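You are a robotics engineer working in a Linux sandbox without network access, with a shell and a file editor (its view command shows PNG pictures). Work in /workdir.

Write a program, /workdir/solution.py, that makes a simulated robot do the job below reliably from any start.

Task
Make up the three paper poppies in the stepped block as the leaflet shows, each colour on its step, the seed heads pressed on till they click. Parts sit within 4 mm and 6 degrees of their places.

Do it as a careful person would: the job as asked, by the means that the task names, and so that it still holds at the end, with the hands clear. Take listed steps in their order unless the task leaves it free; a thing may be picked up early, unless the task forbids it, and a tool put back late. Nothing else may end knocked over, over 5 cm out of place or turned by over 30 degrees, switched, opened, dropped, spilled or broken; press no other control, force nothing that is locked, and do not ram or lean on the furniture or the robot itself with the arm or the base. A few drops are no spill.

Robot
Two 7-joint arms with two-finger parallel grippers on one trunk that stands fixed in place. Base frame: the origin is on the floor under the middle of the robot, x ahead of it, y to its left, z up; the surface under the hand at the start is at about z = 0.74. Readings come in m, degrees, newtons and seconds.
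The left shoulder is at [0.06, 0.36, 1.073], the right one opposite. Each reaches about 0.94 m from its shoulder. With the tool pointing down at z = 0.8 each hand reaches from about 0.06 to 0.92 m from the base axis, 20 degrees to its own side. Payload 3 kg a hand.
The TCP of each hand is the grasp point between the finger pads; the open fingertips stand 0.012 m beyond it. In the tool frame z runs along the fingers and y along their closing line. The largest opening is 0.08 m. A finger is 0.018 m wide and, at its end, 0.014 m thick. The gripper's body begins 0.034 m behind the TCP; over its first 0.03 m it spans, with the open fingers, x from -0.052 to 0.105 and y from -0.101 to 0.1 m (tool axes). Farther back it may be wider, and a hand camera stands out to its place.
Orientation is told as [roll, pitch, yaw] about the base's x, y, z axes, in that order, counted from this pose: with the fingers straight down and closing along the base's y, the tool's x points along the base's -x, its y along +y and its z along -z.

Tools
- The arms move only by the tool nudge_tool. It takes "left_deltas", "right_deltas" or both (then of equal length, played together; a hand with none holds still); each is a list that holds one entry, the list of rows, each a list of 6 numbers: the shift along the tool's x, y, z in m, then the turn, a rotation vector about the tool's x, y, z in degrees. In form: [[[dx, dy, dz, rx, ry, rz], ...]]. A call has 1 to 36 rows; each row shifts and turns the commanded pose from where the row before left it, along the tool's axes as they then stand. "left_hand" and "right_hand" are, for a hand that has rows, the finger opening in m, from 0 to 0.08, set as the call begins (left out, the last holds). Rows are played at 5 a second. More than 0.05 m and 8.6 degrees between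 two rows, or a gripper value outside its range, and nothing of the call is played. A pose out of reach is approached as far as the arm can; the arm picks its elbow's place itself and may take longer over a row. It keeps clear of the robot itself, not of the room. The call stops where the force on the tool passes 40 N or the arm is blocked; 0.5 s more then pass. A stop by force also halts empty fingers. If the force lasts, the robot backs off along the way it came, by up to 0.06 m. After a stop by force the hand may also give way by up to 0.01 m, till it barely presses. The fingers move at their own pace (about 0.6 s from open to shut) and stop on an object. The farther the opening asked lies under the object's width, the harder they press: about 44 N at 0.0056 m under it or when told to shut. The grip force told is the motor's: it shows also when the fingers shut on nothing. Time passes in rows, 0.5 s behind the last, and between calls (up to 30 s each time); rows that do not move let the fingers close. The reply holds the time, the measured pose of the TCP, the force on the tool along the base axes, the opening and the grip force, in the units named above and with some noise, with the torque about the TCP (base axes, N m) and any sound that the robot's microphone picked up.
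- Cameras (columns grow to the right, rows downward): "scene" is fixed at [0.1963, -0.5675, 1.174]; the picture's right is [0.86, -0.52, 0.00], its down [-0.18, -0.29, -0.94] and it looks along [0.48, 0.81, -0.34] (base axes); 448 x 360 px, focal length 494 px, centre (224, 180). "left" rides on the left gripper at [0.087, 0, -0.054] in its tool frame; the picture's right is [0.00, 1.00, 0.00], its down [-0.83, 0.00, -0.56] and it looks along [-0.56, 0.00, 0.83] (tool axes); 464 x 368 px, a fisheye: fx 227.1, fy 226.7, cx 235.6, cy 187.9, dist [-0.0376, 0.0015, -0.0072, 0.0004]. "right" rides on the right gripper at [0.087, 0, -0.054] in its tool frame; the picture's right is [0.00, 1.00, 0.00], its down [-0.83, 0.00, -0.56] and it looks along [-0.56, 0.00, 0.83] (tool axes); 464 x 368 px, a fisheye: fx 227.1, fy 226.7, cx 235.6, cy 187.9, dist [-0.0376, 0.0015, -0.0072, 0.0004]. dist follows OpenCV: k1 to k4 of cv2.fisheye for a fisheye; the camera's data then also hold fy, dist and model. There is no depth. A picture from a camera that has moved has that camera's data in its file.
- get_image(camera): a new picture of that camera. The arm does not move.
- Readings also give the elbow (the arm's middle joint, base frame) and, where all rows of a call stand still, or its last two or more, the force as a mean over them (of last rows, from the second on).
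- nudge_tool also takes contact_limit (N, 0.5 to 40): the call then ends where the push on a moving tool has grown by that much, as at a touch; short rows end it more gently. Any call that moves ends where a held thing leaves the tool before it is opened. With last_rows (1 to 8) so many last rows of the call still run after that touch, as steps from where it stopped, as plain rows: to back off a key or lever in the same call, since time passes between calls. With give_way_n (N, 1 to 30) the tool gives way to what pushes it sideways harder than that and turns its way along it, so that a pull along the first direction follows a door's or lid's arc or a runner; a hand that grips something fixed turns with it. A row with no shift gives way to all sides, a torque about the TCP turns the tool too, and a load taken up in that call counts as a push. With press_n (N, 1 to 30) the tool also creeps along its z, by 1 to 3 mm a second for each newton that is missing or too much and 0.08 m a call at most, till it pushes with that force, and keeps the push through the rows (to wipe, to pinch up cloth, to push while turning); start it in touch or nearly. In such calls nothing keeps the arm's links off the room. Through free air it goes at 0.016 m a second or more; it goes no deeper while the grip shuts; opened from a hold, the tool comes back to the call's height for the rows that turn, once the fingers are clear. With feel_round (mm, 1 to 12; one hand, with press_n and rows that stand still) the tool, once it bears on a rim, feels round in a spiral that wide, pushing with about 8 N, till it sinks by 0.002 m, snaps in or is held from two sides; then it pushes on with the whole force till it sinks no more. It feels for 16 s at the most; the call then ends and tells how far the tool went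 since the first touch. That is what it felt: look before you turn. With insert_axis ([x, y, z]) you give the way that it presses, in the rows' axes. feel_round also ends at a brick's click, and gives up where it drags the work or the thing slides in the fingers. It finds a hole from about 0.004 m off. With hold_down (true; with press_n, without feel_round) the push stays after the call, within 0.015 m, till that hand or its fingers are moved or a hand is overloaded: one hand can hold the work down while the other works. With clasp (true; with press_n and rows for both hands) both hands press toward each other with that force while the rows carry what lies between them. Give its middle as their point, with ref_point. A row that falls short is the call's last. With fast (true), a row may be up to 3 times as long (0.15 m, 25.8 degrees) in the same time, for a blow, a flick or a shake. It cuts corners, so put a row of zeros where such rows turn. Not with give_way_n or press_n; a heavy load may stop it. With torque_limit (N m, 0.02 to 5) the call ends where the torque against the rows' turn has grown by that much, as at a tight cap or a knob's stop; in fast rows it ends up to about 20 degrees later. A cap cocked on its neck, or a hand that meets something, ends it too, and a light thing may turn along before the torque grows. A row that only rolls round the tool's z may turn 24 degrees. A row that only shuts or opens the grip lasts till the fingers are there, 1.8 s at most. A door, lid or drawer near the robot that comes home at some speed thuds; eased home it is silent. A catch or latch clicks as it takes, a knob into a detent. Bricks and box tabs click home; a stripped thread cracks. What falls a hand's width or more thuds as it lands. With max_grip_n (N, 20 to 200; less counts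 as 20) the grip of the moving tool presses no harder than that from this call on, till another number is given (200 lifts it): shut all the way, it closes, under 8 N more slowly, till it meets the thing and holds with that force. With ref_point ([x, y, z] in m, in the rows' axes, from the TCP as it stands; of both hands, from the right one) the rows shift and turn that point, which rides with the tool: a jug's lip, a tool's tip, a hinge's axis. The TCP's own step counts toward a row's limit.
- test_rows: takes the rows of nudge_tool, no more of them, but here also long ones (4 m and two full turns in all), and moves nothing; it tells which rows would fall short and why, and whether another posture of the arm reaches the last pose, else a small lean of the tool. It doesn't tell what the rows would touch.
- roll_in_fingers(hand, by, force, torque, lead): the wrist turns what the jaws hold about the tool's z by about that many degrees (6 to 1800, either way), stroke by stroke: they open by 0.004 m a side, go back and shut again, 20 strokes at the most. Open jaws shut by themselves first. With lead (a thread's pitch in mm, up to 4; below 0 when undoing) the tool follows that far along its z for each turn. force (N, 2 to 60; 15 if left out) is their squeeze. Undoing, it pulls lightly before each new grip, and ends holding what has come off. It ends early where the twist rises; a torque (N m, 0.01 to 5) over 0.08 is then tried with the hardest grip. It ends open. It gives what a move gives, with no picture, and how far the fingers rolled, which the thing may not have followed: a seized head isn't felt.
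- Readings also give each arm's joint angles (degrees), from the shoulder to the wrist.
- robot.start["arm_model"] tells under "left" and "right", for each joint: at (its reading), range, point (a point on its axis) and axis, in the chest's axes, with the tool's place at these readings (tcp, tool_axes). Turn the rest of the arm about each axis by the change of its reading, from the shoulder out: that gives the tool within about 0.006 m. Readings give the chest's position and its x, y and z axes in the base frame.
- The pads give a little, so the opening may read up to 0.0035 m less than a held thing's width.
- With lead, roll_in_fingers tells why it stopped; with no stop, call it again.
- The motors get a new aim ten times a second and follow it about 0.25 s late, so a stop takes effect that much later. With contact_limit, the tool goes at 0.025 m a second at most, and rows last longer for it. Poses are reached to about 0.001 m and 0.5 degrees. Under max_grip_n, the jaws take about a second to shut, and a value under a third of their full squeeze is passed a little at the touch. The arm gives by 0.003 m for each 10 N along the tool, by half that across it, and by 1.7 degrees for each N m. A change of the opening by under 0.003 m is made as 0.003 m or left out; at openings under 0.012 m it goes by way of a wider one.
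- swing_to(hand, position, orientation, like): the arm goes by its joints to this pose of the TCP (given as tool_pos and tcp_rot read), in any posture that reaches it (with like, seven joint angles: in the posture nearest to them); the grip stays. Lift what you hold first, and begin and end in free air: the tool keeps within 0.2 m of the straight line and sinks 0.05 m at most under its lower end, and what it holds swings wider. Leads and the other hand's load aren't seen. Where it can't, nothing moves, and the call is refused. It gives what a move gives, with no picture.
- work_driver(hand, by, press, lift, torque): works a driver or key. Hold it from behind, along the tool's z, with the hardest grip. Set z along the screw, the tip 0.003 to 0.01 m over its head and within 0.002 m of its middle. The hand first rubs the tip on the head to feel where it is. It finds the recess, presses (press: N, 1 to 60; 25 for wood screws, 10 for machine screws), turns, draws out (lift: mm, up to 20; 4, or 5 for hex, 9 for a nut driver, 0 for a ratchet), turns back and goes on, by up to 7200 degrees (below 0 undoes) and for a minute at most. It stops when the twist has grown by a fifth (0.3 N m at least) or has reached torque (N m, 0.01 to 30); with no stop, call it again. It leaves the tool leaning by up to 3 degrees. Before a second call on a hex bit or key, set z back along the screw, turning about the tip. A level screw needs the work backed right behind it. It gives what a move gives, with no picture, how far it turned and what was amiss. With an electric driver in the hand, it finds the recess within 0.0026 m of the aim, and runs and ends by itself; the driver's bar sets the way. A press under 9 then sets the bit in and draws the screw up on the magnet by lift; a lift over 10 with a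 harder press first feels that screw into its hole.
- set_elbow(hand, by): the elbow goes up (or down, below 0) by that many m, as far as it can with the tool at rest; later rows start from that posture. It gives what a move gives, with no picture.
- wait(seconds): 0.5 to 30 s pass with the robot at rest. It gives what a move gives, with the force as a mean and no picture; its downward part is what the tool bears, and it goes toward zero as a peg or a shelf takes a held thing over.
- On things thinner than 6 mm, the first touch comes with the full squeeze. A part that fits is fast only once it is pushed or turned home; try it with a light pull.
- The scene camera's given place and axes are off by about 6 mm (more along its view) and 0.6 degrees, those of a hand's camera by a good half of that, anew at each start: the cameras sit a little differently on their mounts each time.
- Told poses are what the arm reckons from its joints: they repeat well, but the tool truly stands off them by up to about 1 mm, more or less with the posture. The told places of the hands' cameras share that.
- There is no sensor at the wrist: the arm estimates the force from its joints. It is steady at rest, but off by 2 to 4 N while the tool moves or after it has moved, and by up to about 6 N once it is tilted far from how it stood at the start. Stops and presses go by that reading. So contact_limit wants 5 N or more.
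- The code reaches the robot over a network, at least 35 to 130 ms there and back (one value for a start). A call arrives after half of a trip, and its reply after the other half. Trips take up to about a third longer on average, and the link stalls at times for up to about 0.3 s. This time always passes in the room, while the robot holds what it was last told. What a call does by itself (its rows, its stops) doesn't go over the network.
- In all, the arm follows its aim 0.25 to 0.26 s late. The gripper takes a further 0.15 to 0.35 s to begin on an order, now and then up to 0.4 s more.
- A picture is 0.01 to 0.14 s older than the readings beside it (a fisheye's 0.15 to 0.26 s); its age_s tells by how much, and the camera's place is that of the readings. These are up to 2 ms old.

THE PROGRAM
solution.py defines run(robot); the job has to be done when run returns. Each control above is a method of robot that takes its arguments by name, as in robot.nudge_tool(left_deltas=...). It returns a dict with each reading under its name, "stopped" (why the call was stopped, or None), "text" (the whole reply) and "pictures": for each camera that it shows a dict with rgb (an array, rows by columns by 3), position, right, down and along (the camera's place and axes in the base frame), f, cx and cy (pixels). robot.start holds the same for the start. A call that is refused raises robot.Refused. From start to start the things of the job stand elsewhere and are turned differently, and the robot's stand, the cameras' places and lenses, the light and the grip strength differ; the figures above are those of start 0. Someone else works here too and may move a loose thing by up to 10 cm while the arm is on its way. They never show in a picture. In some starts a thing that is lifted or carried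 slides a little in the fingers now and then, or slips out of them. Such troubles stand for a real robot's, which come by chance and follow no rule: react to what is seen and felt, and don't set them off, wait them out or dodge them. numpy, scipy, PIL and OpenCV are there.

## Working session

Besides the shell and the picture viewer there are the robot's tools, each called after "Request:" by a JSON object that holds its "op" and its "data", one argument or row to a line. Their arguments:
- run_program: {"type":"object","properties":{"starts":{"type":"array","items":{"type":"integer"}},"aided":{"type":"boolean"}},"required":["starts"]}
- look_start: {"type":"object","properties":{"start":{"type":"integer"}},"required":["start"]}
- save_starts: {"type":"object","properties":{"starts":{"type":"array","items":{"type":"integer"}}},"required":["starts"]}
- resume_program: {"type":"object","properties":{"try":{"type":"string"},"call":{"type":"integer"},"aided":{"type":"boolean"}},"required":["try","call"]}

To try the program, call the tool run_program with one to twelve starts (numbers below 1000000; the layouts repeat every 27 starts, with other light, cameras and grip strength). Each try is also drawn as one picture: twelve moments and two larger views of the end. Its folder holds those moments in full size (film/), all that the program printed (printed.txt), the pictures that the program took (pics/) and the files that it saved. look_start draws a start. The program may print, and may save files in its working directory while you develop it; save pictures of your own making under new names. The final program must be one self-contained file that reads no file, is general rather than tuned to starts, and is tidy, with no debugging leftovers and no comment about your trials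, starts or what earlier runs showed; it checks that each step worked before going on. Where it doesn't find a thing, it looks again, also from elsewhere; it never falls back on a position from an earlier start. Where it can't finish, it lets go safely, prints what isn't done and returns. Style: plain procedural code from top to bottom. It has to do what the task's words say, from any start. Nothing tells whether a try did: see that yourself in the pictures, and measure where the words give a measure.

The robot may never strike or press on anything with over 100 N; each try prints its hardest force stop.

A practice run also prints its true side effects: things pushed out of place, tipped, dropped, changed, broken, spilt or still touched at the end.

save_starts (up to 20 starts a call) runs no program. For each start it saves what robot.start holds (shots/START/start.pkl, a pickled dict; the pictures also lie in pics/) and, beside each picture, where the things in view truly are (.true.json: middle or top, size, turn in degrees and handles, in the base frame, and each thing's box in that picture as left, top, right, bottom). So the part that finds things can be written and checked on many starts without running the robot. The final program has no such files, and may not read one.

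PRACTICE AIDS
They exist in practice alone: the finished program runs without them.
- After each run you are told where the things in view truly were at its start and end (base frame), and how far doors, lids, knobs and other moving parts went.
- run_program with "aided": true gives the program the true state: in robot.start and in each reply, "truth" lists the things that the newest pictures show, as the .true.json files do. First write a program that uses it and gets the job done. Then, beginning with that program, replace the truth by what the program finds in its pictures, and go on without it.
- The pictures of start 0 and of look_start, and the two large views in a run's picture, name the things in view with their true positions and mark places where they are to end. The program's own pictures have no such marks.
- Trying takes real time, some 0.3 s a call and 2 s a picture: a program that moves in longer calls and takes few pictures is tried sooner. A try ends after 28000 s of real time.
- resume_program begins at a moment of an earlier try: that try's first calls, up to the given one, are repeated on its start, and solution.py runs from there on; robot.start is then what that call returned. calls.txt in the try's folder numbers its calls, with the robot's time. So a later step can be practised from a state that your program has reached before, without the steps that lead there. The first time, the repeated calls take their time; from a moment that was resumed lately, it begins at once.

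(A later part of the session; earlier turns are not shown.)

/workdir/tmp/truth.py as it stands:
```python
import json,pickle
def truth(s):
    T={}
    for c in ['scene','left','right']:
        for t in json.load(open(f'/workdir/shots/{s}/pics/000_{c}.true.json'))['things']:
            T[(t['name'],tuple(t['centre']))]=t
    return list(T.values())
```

```bash
cd /workdir && ls -la . dev tmp
```

```text
.:
total 44
drwxr-xr-x  8 agent agent 4096 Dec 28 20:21 .
drwxr-xr-x 22 root  root  4096 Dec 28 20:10 ..
drwxr-xr-x  2 agent agent 4096 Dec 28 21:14 dev
drwxr-xr-x  2 agent agent 4096 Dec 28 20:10 pics
drwxr-xr-x 18 agent agent 4096 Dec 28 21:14 runs
drwxr-xr-x 42 agent agent 4096 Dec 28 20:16 shots
-rw-r--r--  1 agent agent 4714 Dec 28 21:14 solution.py
drwxr-xr-x  3 agent agent 4096 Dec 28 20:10 start0
drwxr-xr-x  2 agent agent 4096 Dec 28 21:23 tmp

dev:
total 68
drwxr-xr-x 2 agent agent  4096 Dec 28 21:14 .
drwxr-xr-x 8 agent agent  4096 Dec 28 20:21 ..
-rw-r--r-- 1 agent agent  1871 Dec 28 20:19 cam.py
-rw-r--r-- 1 agent agent   918 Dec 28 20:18 e1.py
-rw-r--r-- 1 agent agent  1580 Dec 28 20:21 e2.py
-rw-r--r-- 1 agent agent  1143 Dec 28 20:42 e3.py
-rw-r--r-- 1 agent agent  2595 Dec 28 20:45 e4.py
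-rw-r--r-- 1 agent agent  1545 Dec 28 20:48 e5.py
-rw-r--r-- 1 agent agent   389 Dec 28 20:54 e6.py
-rw-r--r-- 1 agent agent   478 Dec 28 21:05 e7.py
-rw-r--r-- 1 agent agent  1633 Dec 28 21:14 e8.py
-rw-r--r-- 1 agent agent  3081 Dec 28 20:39 lib0.py
-rw-r--r-- 1 agent agent  4318 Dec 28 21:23 p1.py
-rw-r--r-- 1 agent agent 11670 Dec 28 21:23 p2.py

tmp:
total 11908
drwxr-xr-x 2 agent agent    4096 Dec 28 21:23 .
drwxr-xr-x 8 agent agent    4096 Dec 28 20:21 ..
-rw-r--r-- 1 agent agent    1047 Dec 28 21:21 X.pkl
-rw-r--r-- 1 agent agent    4850 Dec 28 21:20 bun.py
-rw-r--r-- 1 agent agent    1903 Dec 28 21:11 cls.py
-rw-r--r-- 1 agent agent    1731 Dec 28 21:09 col.py
-rw-r--r-- 1 agent agent     197 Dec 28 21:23 det.py
-rw-r--r-- 1 agent agent  313123 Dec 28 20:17 lay.png
-rw-r--r-- 1 agent agent    1341 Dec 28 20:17 lay.py
-rw-r--r-- 1 agent agent 3119222 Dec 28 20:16 m1.png
-rw-r--r-- 1 agent agent 2886749 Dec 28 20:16 m2.png
-rw-r--r-- 1 agent agent     620 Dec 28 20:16 mont.py
-rw-r--r-- 1 agent agent    3489 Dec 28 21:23 off.py
-rw-r--r-- 1 agent agent     612 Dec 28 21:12 pad.py
-rw-r--r-- 1 agent agent    1180 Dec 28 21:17 pad2.py
-rw-r--r-- 1 agent agent     639 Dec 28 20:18 pk.py
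-rw-r--r-- 1 agent agent     967 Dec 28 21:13 shp.py
-rw-r--r-- 1 agent agent    1556 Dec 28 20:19 t1.py
-rw-r--r-- 1 agent agent     856 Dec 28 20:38 t2.py
-rw-r--r-- 1 agent agent     570 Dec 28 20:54 t3.py
-rw-r--r-- 1 agent agent     951 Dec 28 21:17 t4.py
-rw-r--r-- 1 agent agent     428 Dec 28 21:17 t5.py
-rw-r--r-- 1 agent agent     971 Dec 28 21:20 t6.py
-rw-r--r-- 1 agent agent     247 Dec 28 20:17 truth.py
-rw-r--r-- 1 agent agent 2895181 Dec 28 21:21 z.png
-rw-r--r-- 1 agent agent 2881825 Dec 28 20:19 z2.png
```

```bash
cd /workdir && cat dev/p1.py dev/p2.py
```

```text
"""Makes up three paper poppies in the stepped block.

Things are found with the hand cameras, by fitting their outlines to the pictures.
Poses are 4 x 4 matrices; a part's own z runs up its axis from its foot.
"""
import cv2
import numpy as np
from scipy.spatial.transform import Rotation

MM = 0.001
TABLE = 0.74
UP = np.array([0.0, 0.0, 1.0])


# ---------------------------------------------------------------- geometry

def frame(position=(0, 0, 0), rotation=np.eye(3)):
    pose = np.eye(4)
    pose[:3, :3], pose[:3, 3] = rotation, position
    return pose


def turn(axes, degrees):
    return Rotation.from_euler(axes, degrees, degrees=True).as_matrix()


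def carry(pose, points):
    return np.asarray(points, float) @ pose[:3, :3].T + pose[:3, 3]


def shifted(pose, by):
    return frame(pose[:3, 3] + by, pose[:3, :3])


def unit(vectors):
    return vectors / (np.linalg.norm(vectors, axis=-1, keepdims=True) + 1e-12)


def heading(vector):
    return np.degrees(np.arctan2(vector[1], vector[0]))


def angle(a, b):
    return np.degrees(np.arccos(np.clip(unit(a) @ unit(b), -1, 1)))


def apart(a, b):
    """Level distance between two poses."""
    return np.linalg.norm(a[:2, 3] - b[:2, 3])


def tool_axes(yaw, pitch=0):
    """Fingers down at pitch 0; a positive pitch raises the camera's side."""
    return turn('xyz', [0, pitch, yaw]) @ np.diag([-1.0, 1.0, -1.0])


# ---------------------------------------------------------------- shapes: lists of (convex piece, colour)

def lathe(*profile):
    """Points of a turned body, from (radius, height) pairs in mm."""
    a = np.radians(np.arange(0, 360, 15))
    return np.vstack([np.c_[r * np.cos(a), r * np.sin(a), np.full(len(a), z)] for r, z in profile]) * MM


def box(xs, ys, zs):
    return np.array([(x, y, z) for x in xs for y in ys for z in zs], float) * MM


def cup_shape(colour, petals, rim, top, belly):
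    along = np.linspace(-1, 1, 9)
    a, radius = np.pi / petals * along, rim - 0.06 * rim * along ** 2 + 0.3 * along
    edge = np.c_[radius * np.cos(a), radius * np.sin(a), top - 3.9 * along ** 2 - along] * MM
    petal = np.vstack([edge, lathe((11, 0), *belly)])
    return [(petal @ turn('z', 360 / petals * k), colour) for k in range(petals)] + [(lathe((2.6, 8)), 'hole')]


def pad_shape(opening):
    half = opening / MM / 2
    pad = np.vstack([box((-9, 9), (half + 0.8, half + 9.3), (-4.8,)), box((-9, 9), (half, half + 9.4), (10.1,)),
                     box((-6.5, 6.5), (half,), (1.5, 6))])
    return [(pad, 'dark'), (pad * [1, -1, 1], 'dark')]


def finger_pieces(opening):
    half = opening / MM / 2
    bend = box((-9, 9), (half + 8, half + 15), (-5,))
    knee = box((-10, 10), (half + 20, half + 28), (-18,))
    tip = np.vstack([box((-9, 9), (half, half + 14), (11,)), box((-9, 9), (half, half + 15), (-5,))])
    finger = [tip, np.vstack([bend, knee]), np.vstack([knee, box((-13, 13), (half + 14, half + 32), (-34,))])]
    return finger + [piece * [1, -1, 1] for piece in finger]


CAMERA = frame((0.0867, 0, -0.0536), turn('y', -34.22) @ turn('z', 90))
PALM = [box((-20, 20), (y, y + 20), (-34, -45)) for y in range(-100, 100, 20)]
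COLOURS = ('orange', 'yellow', 'pink')
STEP_TOPS = (54, 42, 30)
HOLES = np.array([(94 * (k - 1), 0, top) for k, top in enumerate(STEP_TOPS)]) * MM
LEAF = np.array([(x, side * y, z) for side in (1, -1) for x, y, z in
                 ((8, 3.4, 4.2), (26, 11.4, 13.4), (32, 10.4, 15.9), (38, 5.8, 18.4), (42.8, 0, 19.8))]) * MM
SHAPES = {
    'block': [(box((-141, 94 * k - 47), (-35.8, 35.8), (0, top)), 'grey') for k, top in enumerate(STEP_TOPS)]
             + [(lathe((4.7, 0)) + hole, 'hole') for hole in HOLES],
    'stem': [(lathe((4.3, 0), (4.3, 112)), 'green'), (lathe((4.3, 43.5), (7.5, 48), (7.5, 50)), 'green'),
             (lathe((2.5, 112), (2.5, 137)), None)],
    'collar': [(lathe((9, 0), (9, 19.8)), 'green'), (LEAF, 'green'), (LEAF * [-1, 1, 1], 'green'),
               (lathe((4.8, 19.8)), 'hole')],
    'head': [(lathe((8.5, 0.2), (10, 9), (10.6, 18.4)), 'dark'),
             (lathe((8.8, 18.4), (8.7, 22), (8.3, 27), (7.6, 30.6)), 'pale')],
    **{'large ' + colour: cup_shape(colour, 5, 41.3, 29, ((24, 7), (34, 16))) for colour in COLOURS},
    **{'small ' + colour: cup_shape(colour, 4, 28.3, 27, ((21, 7), (24.5, 16))) for colour in COLOURS},
}


# ---------------------------------------------------------------- pictures

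def project(view, points):
    """Pixels of world points in a fisheye view."""
    x, y, z = np.moveaxis((points - view['pose'][:3, 3]) @ view['pose'][:3, :3], -1, 0)
    r = np.hypot(x, y) + 1e-9
    t = np.minimum(np.arctan2(r, z), 1.4)
    scale = t * np.polyval([*view['dist'][::-1], 1], t * t) / r
    return np.stack([view['cx'] + view['f'] * x * scale, view['cy'] + view['fy'] * y * scale], -1)


def sample(image, pixels, nearest=False):
    pixels = pixels.astype(np.float32)
    return cv2.remap(image, pixels[..., 0], pixels[..., 1], cv2.INTER_NEAREST if nearest else cv2.INTER_LINEAR)


def chroma(rgb):
    r, g, b = np.moveaxis(rgb / rgb.sum(-1, keepdims=True), -1, 0)
    return (r - g) / 2 ** 0.5, (r + g - 2 * b) / 6 ** 0.5


def colour_masks(rgb):
    """Masks by colour, of a picture that is scaled to make the table white."""
    x, y = chroma(rgb + 0.01)
    strength, hue = np.hypot(x, y), np.degrees(np.arctan2(y, x))
    light = rgb.mean(-1)
    masks = {
        'green': (strength > 0.075) & ((hue > 135) | (hue < -165)),
        'orange': (strength > 0.17) & (hue > 40) & (hue < 71),
        'yellow': (strength > 0.11) & (hue >= 71) & (hue < 105),
        'pink': (strength > 0.11) & (hue > -40) & (hue < 10),
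        'pale': (x < -0.027) & (x > -0.1) & (abs(y) < 0.045),
        'table': (abs(x) < 0.03) & (abs(y) < 0.045) & (light > 0.3),
    }
    around = [cv2.morphologyEx(light, cv2.MORPH_CLOSE, np.ones((n, n), np.uint8)) for n in (21, 51)]
    masks['hole'] = light < 0.75 * around[0]
    masks['dark'] = (light < 0.6 * around[1]) & (strength < 0.2) & ~masks['green'] & ((y < -0.03) | (light < 0.3))
    masks['grey'] = (y < -0.045) & (abs(x + 0.02) < 0.05) & ~masks['dark']
    return {name: mask.astype(np.uint8) for name, mask in masks.items()}


def make_view(picture, pose, wood):
    """A picture made ready for fitting; pose is the camera's, wood the table's colour in that camera."""
    view = {key: picture[key] for key in ('f', 'fy', 'cx', 'cy', 'dist')}
    view['pose'] = pose
    rgb = cv2.GaussianBlur(picture['rgb'].astype(np.float32), (0, 0), 0.8)
    rows, columns = np.indices(rgb.shape[:2])
    view['open'] = ((np.hypot(columns - view['cx'], rows - view['cy']) < view['f'] * 0.97)
                    & (rows > 1) & (rows < rgb.shape[0] - 2)).astype(np.uint8)
    on_table = (np.hypot(*chroma(rgb / wood + 0.01)) < 0.04) & (view['open'] > 0)
    view['rgb'] = rgb / np.median(rgb[on_table], 0) if on_table.sum() > 5000 else rgb / wood
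    view.update(colour_masks(view['rgb']))
    return view


def hide(view, pieces, pose):
    """Leaves out of a view what these convex pieces cover."""
    for piece in pieces:
        hull = cv2.convexHull(project(view, carry(pose, piece)).round().astype(np.int32))
        cv2.fillConvexPoly(view['open'], hull, 0)
        cv2.polylines(view['open'], [hull], True, 0, 5)
    return view


def outline(shape, pose, view):
    """Points on a thing's outline as the camera sees it, their outward normals and their colours."""
    eye = view['pose'][:3, 3]
    pieces = [(carry(pose, points), colour) for points, colour in shape]
    axis = unit(np.vstack([points for points, _ in pieces]).mean(0) - eye)
    across = unit(np.cross(axis, view['pose'][:3, 1]))
    basis = np.array([across, np.cross(axis, across)]).T

    def flat(points):
        return view['f'] * ((points - eye) @ basis) / np.maximum((points - eye) @ axis, 0.01)[:, None]

    hulls = []
    for points, _ in pieces:
        ring = points[cv2.convexHull(flat(points).astype(np.float32), returnPoints=False)[:, 0]]
        hulls.append((ring, unit(np.cross(np.roll(ring, -1, 0) - ring, ring - eye))))
    found = []
    for k, (ring, normals) in enumerate(hulls):
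        ring = np.vstack([ring, ring[:1]])
        run = np.r_[0, np.cumsum(np.linalg.norm(np.diff(flat(ring), axis=0), axis=1))]
        at = np.linspace(0, run[-1], int(np.clip(run[-1] / 2, 12, 200)), endpoint=False)
        points = np.stack([np.interp(at, run, ring[:, i]) for i in range(3)], 1)
        free = np.full(len(at), pieces[k][1] is not None)
        for j, (_, sides) in enumerate(hulls):
            if j != k and 'hole' not in (pieces[j][1], pieces[k][1]):
                free &= (unit(points - eye) @ sides.T).max(1) > (1e-4 if j < k else -1e-4)
        found.append((points[free], normals[np.searchsorted(run, at[free], 'right') - 1],
                      np.full(free.sum(), pieces[k][1], object)))
    return [np.concatenate(column) for column in zip(*found)]


def edges(shape, pose, view, reach):
    """How many pixels outward the picture's edge lies from each visible outline point (nan: none in reach)."""
    points, normals, colours = outline(shape, pose, view)
    seen = sample(view['open'], project(view, points[None]), True)[0] > 0 if len(points) else []
    points, normals, colours = points[seen], normals[seen], colours[seen]
    pixel = np.linalg.norm(points - view['pose'][:3, 3], axis=1) / view['f']
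    if not len(points):
        return points, normals, pixel, np.zeros(0)
    steps = np.arange(-reach - 2.25, reach + 2.5, 0.5)
    lines = project(view, points[:, None] + (normals * pixel[:, None])[:, None] * steps[:, None])
    inside = np.zeros(lines.shape[:2], bool)
    for colour in set(colours):
        inside[colours == colour] = sample(view[colour], lines[colours == colour], True)
    middles = steps[:-1] + 0.25
    leaves = inside[:, :-1] & ~inside[:, 1:] & (abs(middles) <= reach) & (sample(view['open'], lines, True)[:, 1:] > 0)
    offset = middles[np.where(leaves, abs(middles), 99).argmin(1)]
    sharpness = (np.diff(sample(view['rgb'], lines), axis=1) ** 2).sum(-1) ** 2 + 1e-12
    for _ in range(3):
        weight = sharpness * np.exp(-0.5 * ((middles - offset[:, None]) / 1.3) ** 2)
        offset = weight @ middles / weight.sum(1)
    return points, normals / pixel[:, None], pixel, np.where(leaves.any(1), offset, np.nan)


def fit(shape, guess, views, shift, twist, about=None, reach=8):
    """Moves a guessed pose till the thing's outline lies on the pictures' edges.

    shift (mm) and twist (degrees) tell how unsure the guess is, along the axes and round the origin of `about`.
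    Returns the pose and the share of the visible outline that matches.
    """
    about = frame(guess[:3, 3]) if about is None else about
    doubt = np.r_[np.ones(3) * shift * MM, np.radians(np.ones(3) * twist)] + 1e-7
    change, pose = np.zeros(6), guess
    for span in (reach, reach, reach, reach / 2, reach / 2, 3, 3, 2.5, 2.5):
        points, normals, _, offset = map(np.concatenate, zip(*(edges(shape, pose, view, max(span, 2.5))
                                                               for view in views)))
        good = np.isfinite(offset)
        slope = np.hstack([normals @ about[:3, :3],
                           np.cross(points - about[:3, 3], normals) @ about[:3, :3]])[good] * doubt
        step = np.zeros(6)
        for _ in range(3):
            weight = 1 / (1 + ((offset[good] - slope @ step) / max(span / 3, 0.8)) ** 2) ** 2
            step = np.linalg.solve((slope.T * weight) @ slope + np.eye(6), (slope.T * weight) @ offset[good] - change)
        change += step
        motion = change * doubt
        pose = about @ frame(motion[:3], Rotation.from_rotvec(motion[3:]).as_matrix()) @ np.linalg.inv(about) @ guess
    return pose, (abs(offset[good]) < 1.5).sum() / max(len(offset), 15)


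def best_fit(shape, guesses, views, shift, twist, **options):
    return max((fit(shape, guess, views, shift, twist, **options) for guess in guesses), key=lambda found: found[1])


def camera_mount(pictures, wood):
    """Where a hand's camera truly sits on the tool, from where the open finger pads show."""
    views = [make_view(picture, CAMERA, wood) for picture in pictures]
    about = frame(CAMERA[:3, 3])
    guesses = [frame(CAMERA[:3, :3] @ [x, y, 0]) for x in (-0.004, 0.004) for y in (-0.004, 0.004)]
    pads, _ = best_fit(pad_shape(0.08), guesses, views[:2], 4, 0.1, about=about, reach=16)
    pads, match = fit(pad_shape(0.08), pads, views, 4, 0.1, about=about, reach=4)
    return np.linalg.inv(pads) @ CAMERA, match


# ---------------------------------------------------------------- finding things

CELL = 0.003
GRID = np.stack(np.meshgrid(np.arange(0.2, 1.1, CELL), np.arange(-0.5, 0.9, CELL), indexing='ij'), -1)


def from_above(views, colour, height):
    """For each cell of a level plane: the share of the views, nearer ones first, that show the colour there."""
    points = np.dstack([GRID, np.full(GRID.shape[:2], TABLE + height)])
    total, weights = 0, 1e-6
    for view in views:
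        pixels = project(view, points)
        weight = sample(view['open'], pixels, True) / ((points - view['pose'][:3, 3]) ** 2).sum(-1) ** 2
        total, weights = total + weight * sample(view[colour], pixels, True), weights + weight
    return total / weights


def patches(mask, least, most):
    """Middle and long direction of each patch of the grid whose area in square cm lies in this range."""
    count, labels, stats, _ = cv2.connectedComponentsWithStats(mask.astype(np.uint8))
    for k in range(1, count):
        if least <= stats[k, cv2.CC_STAT_AREA] * (100 * CELL) ** 2 <= most:
            cells = GRID[labels == k]
            yield cells.mean(0), heading(np.linalg.svd(cells - cells.mean(0), full_matrices=False)[2][0])


def nearest_views(views, pose, count=3):
    showing = [view for view in views if sample(view['open'], project(view, pose[None, None, :3, 3]), True).any()]
    return sorted(showing, key=lambda view: np.linalg.norm(view['pose'][:3, 3] - pose[:3, 3]))[:count]


def middle(kind, pose):
    return carry(pose, [0, 0, 0.0155 if kind == 'head' else 0])


def fit_resting(kind, guess, views, reach=8):
    """Fits a thing that rests on the table: it can only be shifted along it and turned."""
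    return fit(SHAPES[kind], guess, views, np.array([6, 6, 0.3]), np.array([0, 0, 25]),
               about=frame(middle(kind, guess)), reach=reach)


def resting_guesses(kind, place, direction):
    if kind == 'head':
        return [frame([*place, TABLE + 0.009], turn('yz', [90, direction + yaw])) @ frame([0, 0, -0.0155])
                for yaw in range(0, 360, 60)]
    yaws = {'block': (0, 180), 'collar': (0,)}.get(kind, (0, 24, 48))
    return [frame([*place, TABLE], turn('z', direction + yaw)) for yaw in yaws]


def detect(kind, views):
    """All things of a kind that these views show at rest, as (pose, match), the best match first."""
    if kind == 'stem':
        upright = np.mean([from_above(views, 'green', z) for z in np.arange(0.035, 0.116, 0.016)], 0)
        found = [fit(SHAPES[kind], frame([*place, TABLE + 0.006]), nearest_views(views, frame([*place, TABLE + 0.07])),
                     np.array([4, 4, 0.5]), 0.3, reach=5) for place, _ in patches(upright > 0.55, 0.05, 6)]
    else:
        colour, height, least, most = {
            'block': ('grey', 0.03, 120, 420), 'collar': ('green', 0.012, 3, 40), 'head': ('pale', 0.012, 0.5, 9),
            'large': (kind[6:], 0.02, 25, 110), 'small': (kind[6:], 0.018, 8, 45)}[kind.split()[0]]
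        found = []
        for place, direction in patches(from_above(views, colour, height) > 0.5, least, most):
            near = nearest_views(views, frame([*place, TABLE + height]))
            if near:
                tries = [fit_resting(kind, guess, near) for guess in resting_guesses(kind, place, direction)]
                found.append(fit_resting(kind, max(tries, key=lambda tried: tried[1])[0], near))
    return sorted(found, key=lambda thing: -thing[1])
```

```bash
cd /workdir && cat dev/lib0.py dev/e4.py dev/e5.py; cat tmp/off.py
```

```text
import numpy as np, cv2, pickle
from scipy.spatial.transform import Rotation as Rot
DOWN = np.diag([-1.0, 1.0, -1.0])
S = {}; AIM = {}
def rot(roll=0, pitch=0, yaw=0):
    return Rot.from_euler('xyz', [roll, pitch, yaw], degrees=True).as_matrix() @ DOWN
def note(r):
    for k, v in r.items():
        S[k] = v
    return r
def pose(h):
    return np.array(S[h + '_tool_pos'], float), rot(*S[h + '_tcp_rot'])
def rows_to(p0, R0, p1, R1, step=0.045, turn=8.0):
    rv = Rot.from_matrix(R0.T @ R1).as_rotvec(degrees=True)
    n = max(1, int(np.ceil(max(np.linalg.norm(p1 - p0) / step, np.linalg.norm(rv) / turn))))
    rows = []
    for i in range(n):
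        Ri = R0 @ Rot.from_rotvec(rv * i / n, degrees=True).as_matrix()
        rows.append([float(v) for v in np.r_[Ri.T @ (p1 - p0) / n, rv / n]])
    return rows
def go(robot, h, p, R=None, hand=None, step=0.045, turn=8.0, still=0, **kw):
    p0, R0 = AIM.get(h) or pose(h)
    R = R0 if R is None else R
    p = np.array(p, float)
    rows = rows_to(p0, R0, p, R, step, turn) + [[0.0] * 6] * still
    if hand is not None: kw[h + '_hand'] = hand
    for i in range(0, len(rows), 36):
        r = note(robot.nudge_tool(**{h + '_deltas': [rows[i:i + 36]]}, **kw))
        if r['stopped']: break
    p1, R1 = pose(h)
    AIM[h] = None if (r['stopped'] or 'press_n' in kw or np.linalg.norm(p1-p) > 0.004) else (p, R)
    print('go', h[0], np.round(p, 4), 'err', np.round((p1 - p) * 1000, 1), round(np.degrees(Rot.from_matrix(R1.T @ R).magnitude()), 2), 'F', r[h + '_contact_force'], 'op', r[h + '_opening'], r[h + '_finger_force'], (r['stopped'] or '')[:60], extra(r) or '')
    return r
def extra(r):
    return [l for l in r['text'].split('\n') if not l.startswith(('left_', 'right_', 'chest', 'time_s', 'pictures', 'left joints', 'right joints', 'stopped in'))]
def grip(robot, h, w, n=4, **kw):
    r = note(robot.nudge_tool(**{h + '_deltas': [[[0.0] * 6] * n], h + '_hand': w}, **kw))
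    print('grip', h[0], w, 'F', r[h + '_contact_force'], 'op', r[h + '_opening'], r[h + '_finger_force'], (r['stopped'] or '')[:60], extra(r) or '')
    return r
CAM = np.array([0.087, 0, -0.054]); ALONG = np.array([-0.563, 0, 0.826])
def view_pose(target, R, d):
    return np.array(target) - R @ (CAM + ALONG * d)
def snap(robot, cam, name=None, near=None):
    r = robot.get_image(camera=cam)
    p = r['pictures'][cam]
    if name:
        pickle.dump({'pic': p, 'truth': r.get('truth'), 'state': {k: v for k, v in S.items() if k not in ('pictures',)}}, open(name + '.pkl', 'wb'))
    if near is not None:
        for t in r['truth']:
            if np.hypot(t['centre'][0]-near[0], t['centre'][1]-near[1]) < 0.03: print('    ', name, t['name'], t['centre'], t['yaw'], t['tilt'], t['foot_top_z'])
    return p

def where(robot, name, near, cam='left'):
    T=[t for t in robot.get_image(camera=cam)['truth'] if t['name']==name]
    t=min(T,key=lambda t:np.hypot(t['centre'][0]-near[0],t['centre'][1]-near[1]))
    print('    ', t['name'], t['centre'], t['yaw'], t['tilt'], t['foot_top_z'])
    return np.array(t['centre'][:2]), t['yaw']
def run(robot):
    note(robot.start)
    h='left'
    go(robot,'right',[0.45,-0.35,1.05],rot())
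    s=np.array([0.783,0.013]); R=rot(0,-20,0)
    go(robot,h,[*s,0.95],R,hand=0.03)
    go(robot,h,[*s,0.853],R,step=0.02)
    grip(robot,h,0.0,n=8,max_grip_n=40)
    go(robot,h,[*s,0.96],R,step=0.02)
    b=np.array([0.649,0.236])+0.094*np.array([np.cos(np.radians(87)),np.sin(np.radians(87))])
    go(robot,h,[*b,0.96],R)
    for d in ((0,.001),(0,.002),(0,-.001),(0,-.002),(0,.003),(.002,0),(-.002,0),(0,0)):
        go(robot,h,[*(b+d),0.906],R,step=0.01,still=1)
        print(d)
        r=go(robot,h,[*(b+d),0.87 if d==(0,0) else 0.89],R,step=0.002,contact_limit=6)
    grip(robot,h,0.03)
    go(robot,h,[*b,0.95],R,step=0.02)
    snap(robot,h,'d4',b)
    c=np.array([0.408,0.226]); R=rot(0,0,-94+180)
    go(robot,h,[*c,0.95],R)
    go(robot,h,[*c,0.8],R,hand=0.035)
    c,y=where(robot,'leaf collar',c)
    go(robot,h,[*c,0.759],R,step=0.01)
    grip(robot,h,0.0,n=8,max_grip_n=20)
    go(robot,h,[*c,0.95],R)
    R=rot()
    go(robot,h,[*b,0.95],R)
    snap(robot,h,'e0',b)
    for d in ((0,.001),(0,.002),(0,-.001),(0,-.002),(.002,0),(-.002,0),(0,0)):
        go(robot,h,[*(b+d),0.93],R,step=0.01,still=1)
        print(d)
        r=go(robot,h,[*(b+d),0.88 if d==(0,0) else 0.893],R,step=0.003,contact_limit=6)
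    snap(robot,h,'e1',b)
    grip(robot,h,0.03)
    go(robot,h,[*b,0.95],R,step=0.02)
    snap(robot,h,'e2',b)
    c=np.array([0.441,0.45])
    go(robot,h,[*c,0.95],R)
    go(robot,h,[*c,0.8],R,hand=0.026,still=3)
    c,y=where(robot,'large yellow petal cup',c)
    go(robot,h,[*c,0.771],R,step=0.01)
    grip(robot,h,0.0395,n=5)
    go(robot,h,[*c,0.96],R)
    go(robot,h,[*b,0.96],R)
    snap(robot,h,'f0',b)
    for d in ((0,.001),(0,.002),(0,-.002),(0,.003),(.002,0),(-.002,0),(0,0)):
        go(robot,h,[*(b+d),0.944],R,step=0.01,still=1)
        print(d)
        r=go(robot,h,[*(b+d),0.905 if d==(0,0) else 0.928],R,step=0.003,contact_limit=6)
    snap(robot,h,'f1',b)
    grip(robot,h,0.026)
    go(robot,h,[*b,0.96],R,step=0.02)
    snap(robot,h,'f2',b)
    c=np.array([0.538,0.256])
    go(robot,h,[*c,0.96],R,hand=0.075)
    go(robot,h,[*c,0.8],R,still=3)
    c,y=where(robot,'small yellow petal cup',c)
    go(robot,h,[*c,0.769],R,step=0.01)
    grip(robot,h,0.0,n=8,max_grip_n=20)
    go(robot,h,[*c,0.96],R)
    go(robot,h,[*b,0.96],R)
    snap(robot,h,'g0',b)
    go(robot,h,[*b,0.94],R,step=0.01)
    go(robot,h,[*b,0.91],R,step=0.003,contact_limit=6)
    snap(robot,h,'g1',b)
    grip(robot,h,0.058)
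    go(robot,h,[*b,0.96],R,step=0.02)
    snap(robot,h,'g2',b)
def run(robot):
    note(robot.start)
    h='right'
    c=np.array([0.551,-0.087]); R=rot(0,0,-5)
    go(robot,h,[*c,0.83],R,hand=0.035,still=3)
    c,y=where(robot,'seed head',c,'right')
    g=c-0.011*np.array([np.cos(np.radians(y)),np.sin(np.radians(y))])
    go(robot,h,[*g,0.754],R,step=0.015)
    grip(robot,h,0.0,n=8,max_grip_n=25)
    snap(robot,h,'h0',c)
    go(robot,h,[*g,0.95],R)
    H=np.array([0.45,0.0,1.0])
    A=rot(0,-45,90); B=rot(0,-45,-90)
    go(robot,h,H-A@np.array([-0.011,0,0.005]),A)
    snap(robot,h,'h1',H)
    h='left'
    go(robot,h,[0.6,0.3,1.05],rot())
    go(robot,h,H-B[:,2]*0.08,B,hand=0.03)
    snap(robot,h,'h2',H)
    snap(robot,'scene','h3',H)
    go(robot,h,H-B[:,2]*0.0135,B,step=0.01,contact_limit=6)
    snap(robot,h,'h4',H)
    snap(robot,'right','h5',H)
    grip(robot,h,0.0,n=8,max_grip_n=200)
    grip(robot,'right',0.035)
    go(robot,h,H-B[:,2]*0.08,B,step=0.02)
    snap(robot,h,'h6')
    go(robot,'right',[0.45,-0.3,1.05],rot())
    b=np.array([0.649,0.236])+0.094*np.array([np.cos(np.radians(87)),np.sin(np.radians(87))])+[0.0005,0.0005]
    R=rot()
    go(robot,h,[*b,1.0],R)
    go(robot,h,[*b,0.95],R)
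    snap(robot,h,'h7',b)
    go(robot,h,[*b,0.915],R,step=0.002,contact_limit=6)
    snap(robot,h,'h8',b)
    p=pose(h)[0]
    go(robot,h,p-[0,0,0.012],R,step=0.001,contact_limit=20)
    snap(robot,h,'h9',b)
    p=pose(h)[0]
    go(robot,h,p-[0,0,0.014],R,step=0.001,contact_limit=33)
    snap(robot,h,'h10',b)
    grip(robot,h,0.024)
    go(robot,h,[*b,0.97],R)
    snap(robot,h,'h11',b)
import sys,os,pickle; sys.path[:0]=['/workdir/dev','/workdir/tmp']
import glob
for f in sorted(glob.glob('/workdir/dev/p[1-9].py')): exec(compile(open(f).read(),f,'exec'))
np.set_printoptions(precision=2,suppress=True,linewidth=200)
def ld(f): return pickle.load(open(f,'rb'))
def toolpose(st,h): return frame(st[h+'_tool_pos'],turn('xyz',st[h+'_tcp_rot'])@np.diag([-1.,1,-1]))
def woodof(pic): return np.median(pic['rgb'][20:200,90:380].reshape(-1,3).astype(np.float32),0)
def draw(view,items,span=None,n=400,gain=150):
    """zoom on items [(shape,pose)]"""
    allp=np.vstack([carry(p,q) for s,p in items[:1] for q,_ in s]);uv=project(view,allp)
    c=(uv.min(0)+uv.max(0))/2;span=span or max(uv.max(0)-uv.min(0))*1.15+10;sc=n/span
    u,v=np.meshgrid(np.arange(n),np.arange(n))
    m=np.stack([c[0]-(u-n/2)/sc,c[1]-(v-n/2)/sc],-1).astype(np.float32)
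    im=cv2.remap(view['rgb'],m[...,0],m[...,1],cv2.INTER_CUBIC)
    im=np.ascontiguousarray(np.clip(im*[1.17,1,.75]*gain,0,255).astype(np.uint8)[:,:,::-1])
    for s,p in items:
        P,N,px,off=edges(s,p,view,2.5)
        for q,o in zip(project(view,P),off):
            x=((c-q)*sc+n/2).round().astype(int)
            cv2.circle(im,tuple(int(a) for a in x),1,(255,255,0) if abs(o)<1.5 else (0,0,255),-1)
    return im
def tile(I,cols,out='/workdir/tmp/z.png'):
    I=list(I)
    while len(I)%cols: I.append(np.zeros_like(I[0]))
    cv2.imwrite(out,np.vstack([np.hstack(I[i:i+cols]) for i in range(0,len(I),cols)]))
def txt(im,t): cv2.putText(im,str(t),(2,16),0,.5,(0,255,255),1);return im
def dpose(a,b):
    d=np.linalg.inv(a)@b;return np.r_[d[:3,3]*1000,Rotation.from_matrix(d[:3,:3]).as_rotvec(degrees=True)]
def kind(t):
    n=t['name']
    return n.replace(' petal cup','') if 'cup' in n else n.split()[-1]
def truepose(t):
    k=kind(t);c=np.array(t['centre']);z0=t['foot_top_z'][0]
    if k=='head' and t['tilt']>45:
        R=turn('z',t['yaw'])@turn('y',90);return frame(c-R[:,2]*.0155,R)
    return frame([c[0],c[1],z0],turn('z',t['yaw']))
def descend(cost,x,step=.5,rounds=3):
    x=np.array(x,float);c=cost(x)
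    for r in range(rounds):
        for i in range(len(x)):
            for sg in(1,-1):
                ok=False
                while True:
                    y=x.copy();y[i]+=sg*step;d=cost(y)
                    if d<c: x,c,ok=y,d,True
                    else: break
                if ok: break
        step*=.6
    return x,c
def ecost(o,cap=2.5): return np.minimum(np.nan_to_num(o,nan=cap)**2,cap*cap)
def surveyviews(run,pat='s*.pkl'):
    D=[ld(f) for f in sorted(glob.glob(f'/workdir/runs/{run}/{pat}'))];V=[];TR={}
    for h,ds in(('left',D[:6]),('right',D[6:])):
        wood=woodof(ds[0]['pic']);M,q=camera_mount([d['pic'] for d in ds],wood)
        for d in ds:
            T=toolpose(d['state'],h);V.append(hide(make_view(d['pic'],T@M,wood),finger_pieces(.08)+PALM,T))
            for t in d['truth']: TR[t['name'],tuple(t['centre'])]=t
    return V,list(TR.values())
def report(k,found,TR):
    o=[]
    for p,q in found:
        ts=[t for t in TR if kind(t)==k];c=middle(k,p)
        t=min(ts,key=lambda t:np.linalg.norm(c[:2]-t['centre'][:2]));e=np.linalg.norm(c[:2]-t['centre'][:2])*1000
        ax=p[:3,2] if k=='head' else p[:3,0];per={'collar':180}.get(k,360)
        ye=(heading(ax)-t['yaw']+per/2)%per-per/2 if k in('head','collar','block') else 0
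        o.append(f'{q:.2f}/{e:.1f}mm/{ye:.0f}' if e<15 else f'[{q:.2f} FALSE {c[0]:.2f},{c[1]:.2f}]')
    return f'{k}: '+'  '.join(o)
```

```bash
cd /workdir && cat tmp/pk.py && ls runs/014_start27 runs/014_start9 | head -80 && python3 tmp/pk.py tmp/z.png 2 1.5 runs/014_start27/leaf0.pkl runs/014_start27/leaf1.pkl runs/014_start27/leaf2.pkl runs/014_start27/leaf3.pkl; cat dev/e8.py; cat tmp/lay.py
```

```text
import sys,pickle,cv2,numpy as np
# pk.py out cols scale files
out,cols,sc=sys.argv[1],int(sys.argv[2]),float(sys.argv[3])
ims=[]
for f in sys.argv[4:]:
    p=pickle.load(open(f,'rb'))['pic']
    i=cv2.resize(p['rgb'][:,:,::-1],None,fx=sc,fy=sc,interpolation=cv2.INTER_CUBIC)
    if 'fy' in p: i=np.ascontiguousarray(i[::-1,::-1])
    cv2.putText(i,f.split('/')[-1],(2,16),0,0.6,(0,255,255),1);ims.append(i)
h=max(i.shape[0] for i in ims);w=max(i.shape[1] for i in ims)
M=np.zeros(((len(ims)+cols-1)//cols*h,cols*w,3),np.uint8)
for k,i in enumerate(ims): M[k//cols*h:k//cols*h+i.shape[0],k%cols*w:k%cols*w+i.shape[1]]=i
cv2.imwrite(out,M)
runs/014_start27:
block0.pkl
block1.pkl
block2.pkl
block3.pkl
block4.pkl
block5.pkl
calls.txt
collar0.pkl
collar1.pkl
collar2.pkl
collar3.pkl
collar4.pkl
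collar5.pkl
film
film.png
head0.pkl
head1.pkl
head2.pkl
head3.pkl
head4.pkl
head5.pkl
large0.pkl
large1.pkl
large2.pkl
large3.pkl
large4.pkl
large5.pkl
leaf0.pkl
leaf1.pkl
leaf2.pkl
leaf3.pkl
pics
printed.txt
small0.pkl
small1.pkl
small2.pkl
small3.pkl
small4.pkl
small5.pkl
solution.py
stem0.pkl
stem1.pkl
stem2.pkl
top0.pkl

runs/014_start9:
block0.pkl
block1.pkl
block2.pkl
block3.pkl
block4.pkl
block5.pkl
calls.txt
collar0.pkl
collar1.pkl
collar2.pkl
collar3.pkl
collar4.pkl
collar5.pkl
film
film.png
head0.pkl
head1.pkl
head2.pkl
head3.pkl
head4.pkl
head5.pkl
large0.pkl
large1.pkl
large2.pkl
large3.pkl
large4.pkl
large5.pkl
leaf0.pkl
leaf1.pkl
leaf2.pkl
leaf3.pkl
pics
printed.txt
def run(robot):
    note(robot.start)
    import builtins
    pr=builtins.print
    builtins.print=lambda *a,**k:None
    h='left'
    go(robot,'right',[0.45,-0.4,1.05],rot())
    go(robot,h,[0.5,0.25,1.05],rot(),still=1)
    snap(robot,h,'top0')
    T=robot.get_image(camera=h)['truth']
    for key in ('large','small','collar','head','block'):
        t=min([t for t in T if key in t['name']],key=lambda t:np.hypot(t['centre'][0]-.5,t['centre'][1]-.25))
        c=np.array(t['centre']);k=0
        yaws=(0,-70,-140,-70,0,80)
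        for yaw,low in zip(yaws,(0,1,0,0,1,1)):
            R=rot(0,0,yaw)
            z=(0.805 if low else 0.84)+(0.04 if key=='block' else 0)
            p=np.r_[c[:2],z]+R[:,0]*(-0.0 if low else 0.05)*-1+R[:,0]*(0.015 if low else 0)
            go(robot,h,np.r_[pose(h)[0][:2],0.88],None)
            go(robot,h,np.r_[p[:2],0.88],R)
            r=go(robot,h,p,R,still=2)
            if r['stopped']: pr(r['stopped'])
            snap(robot,h,'%s%d'%(key,k));k+=1
    go(robot,h,np.r_[pose(h)[0][:2],0.95],rot())
    t=max([t for t in T if 'stem' in t['name']],key=lambda t:t['centre'][1]);c=np.array(t['centre'])
    for k,(d,yaw) in enumerate((((-.03,.05),0),((-.03,-.03),0),((-.03,0.03),-50))):
        go(robot,h,np.r_[c[:2]+d,0.91],rot(0,-10,yaw),still=2);snap(robot,h,'stem%d'%k)
    for k,(y,z,pitch) in enumerate(((0.3,0.93,-20),(0.25,0.97,-25),(0.2,0.9,-25),(0.35,0.97,-25))):
        go(robot,h,np.r_[pose(h)[0][:2],0.97],None)
        go(robot,h,[0.82,y,0.97],rot(0,pitch,0))
        go(robot,h,[0.84,y,z],rot(0,pitch,0),still=2,contact_limit=6);snap(robot,h,'leaf%d'%k)
    builtins.print=pr
import cv2,numpy as np
from truth import truth
M=[]
for s in range(28):
    S=500
    im=np.full((330,470,3),255,np.uint8)
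    P=lambda x,y:(int((0.68-y)*S),int((0.95-x)*S))
    for t in truth(s):
        c=t['centre'];n=t['name'];y=np.radians(t['yaw'])
        col=(0,150,0)
        if 'orange' in n: col=(0,128,255)
        if 'pink' in n: col=(180,50,255)
        if 'yellow' in n: col=(0,220,220)
        if 'cup' in n: cv2.circle(im,P(*c[:2]),int(t['size'][0]/2*S),col,-1)
        elif 'head' in n:
            cv2.circle(im,P(*c[:2]),5,(0,0,0),-1); cv2.line(im,P(*c[:2]),P(c[0]+.02*np.cos(y),c[1]+.02*np.sin(y)),(0,0,0),2)
        else:
            a,b=t['size'][:2]
            pts=[P(c[0]+u*a/2*np.cos(y)-v*b/2*np.sin(y),c[1]+u*a/2*np.sin(y)+v*b/2*np.cos(y)) for u,v in((1,1),(1,-1),(-1,-1),(-1,1))]
            cv2.fillPoly(im,[np.array(pts)],col if 'block' not in n else (150,150,150))
            if 'block' in n: cv2.circle(im,P(c[0]+.12*np.cos(y),c[1]+.12*np.sin(y)),4,(0,0,255),-1)
    for x in(.4,.6,.8): cv2.line(im,P(x,.68),P(x,-.26),(220,220,220))
    for y in(-.2,0,.2,.4,.6): cv2.line(im,P(.3,y),P(.95,y),(220,220,220))
    cv2.putText(im,str(s),(5,20),0,.7,(0,0,0),2); cv2.rectangle(im,(0,0),(469,329),(0,0,0))
    M.append(im)
cv2.imwrite('/workdir/tmp/lay.png',np.vstack([np.hstack(M[i:i+4]) for i in range(0,28,4)]))
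```

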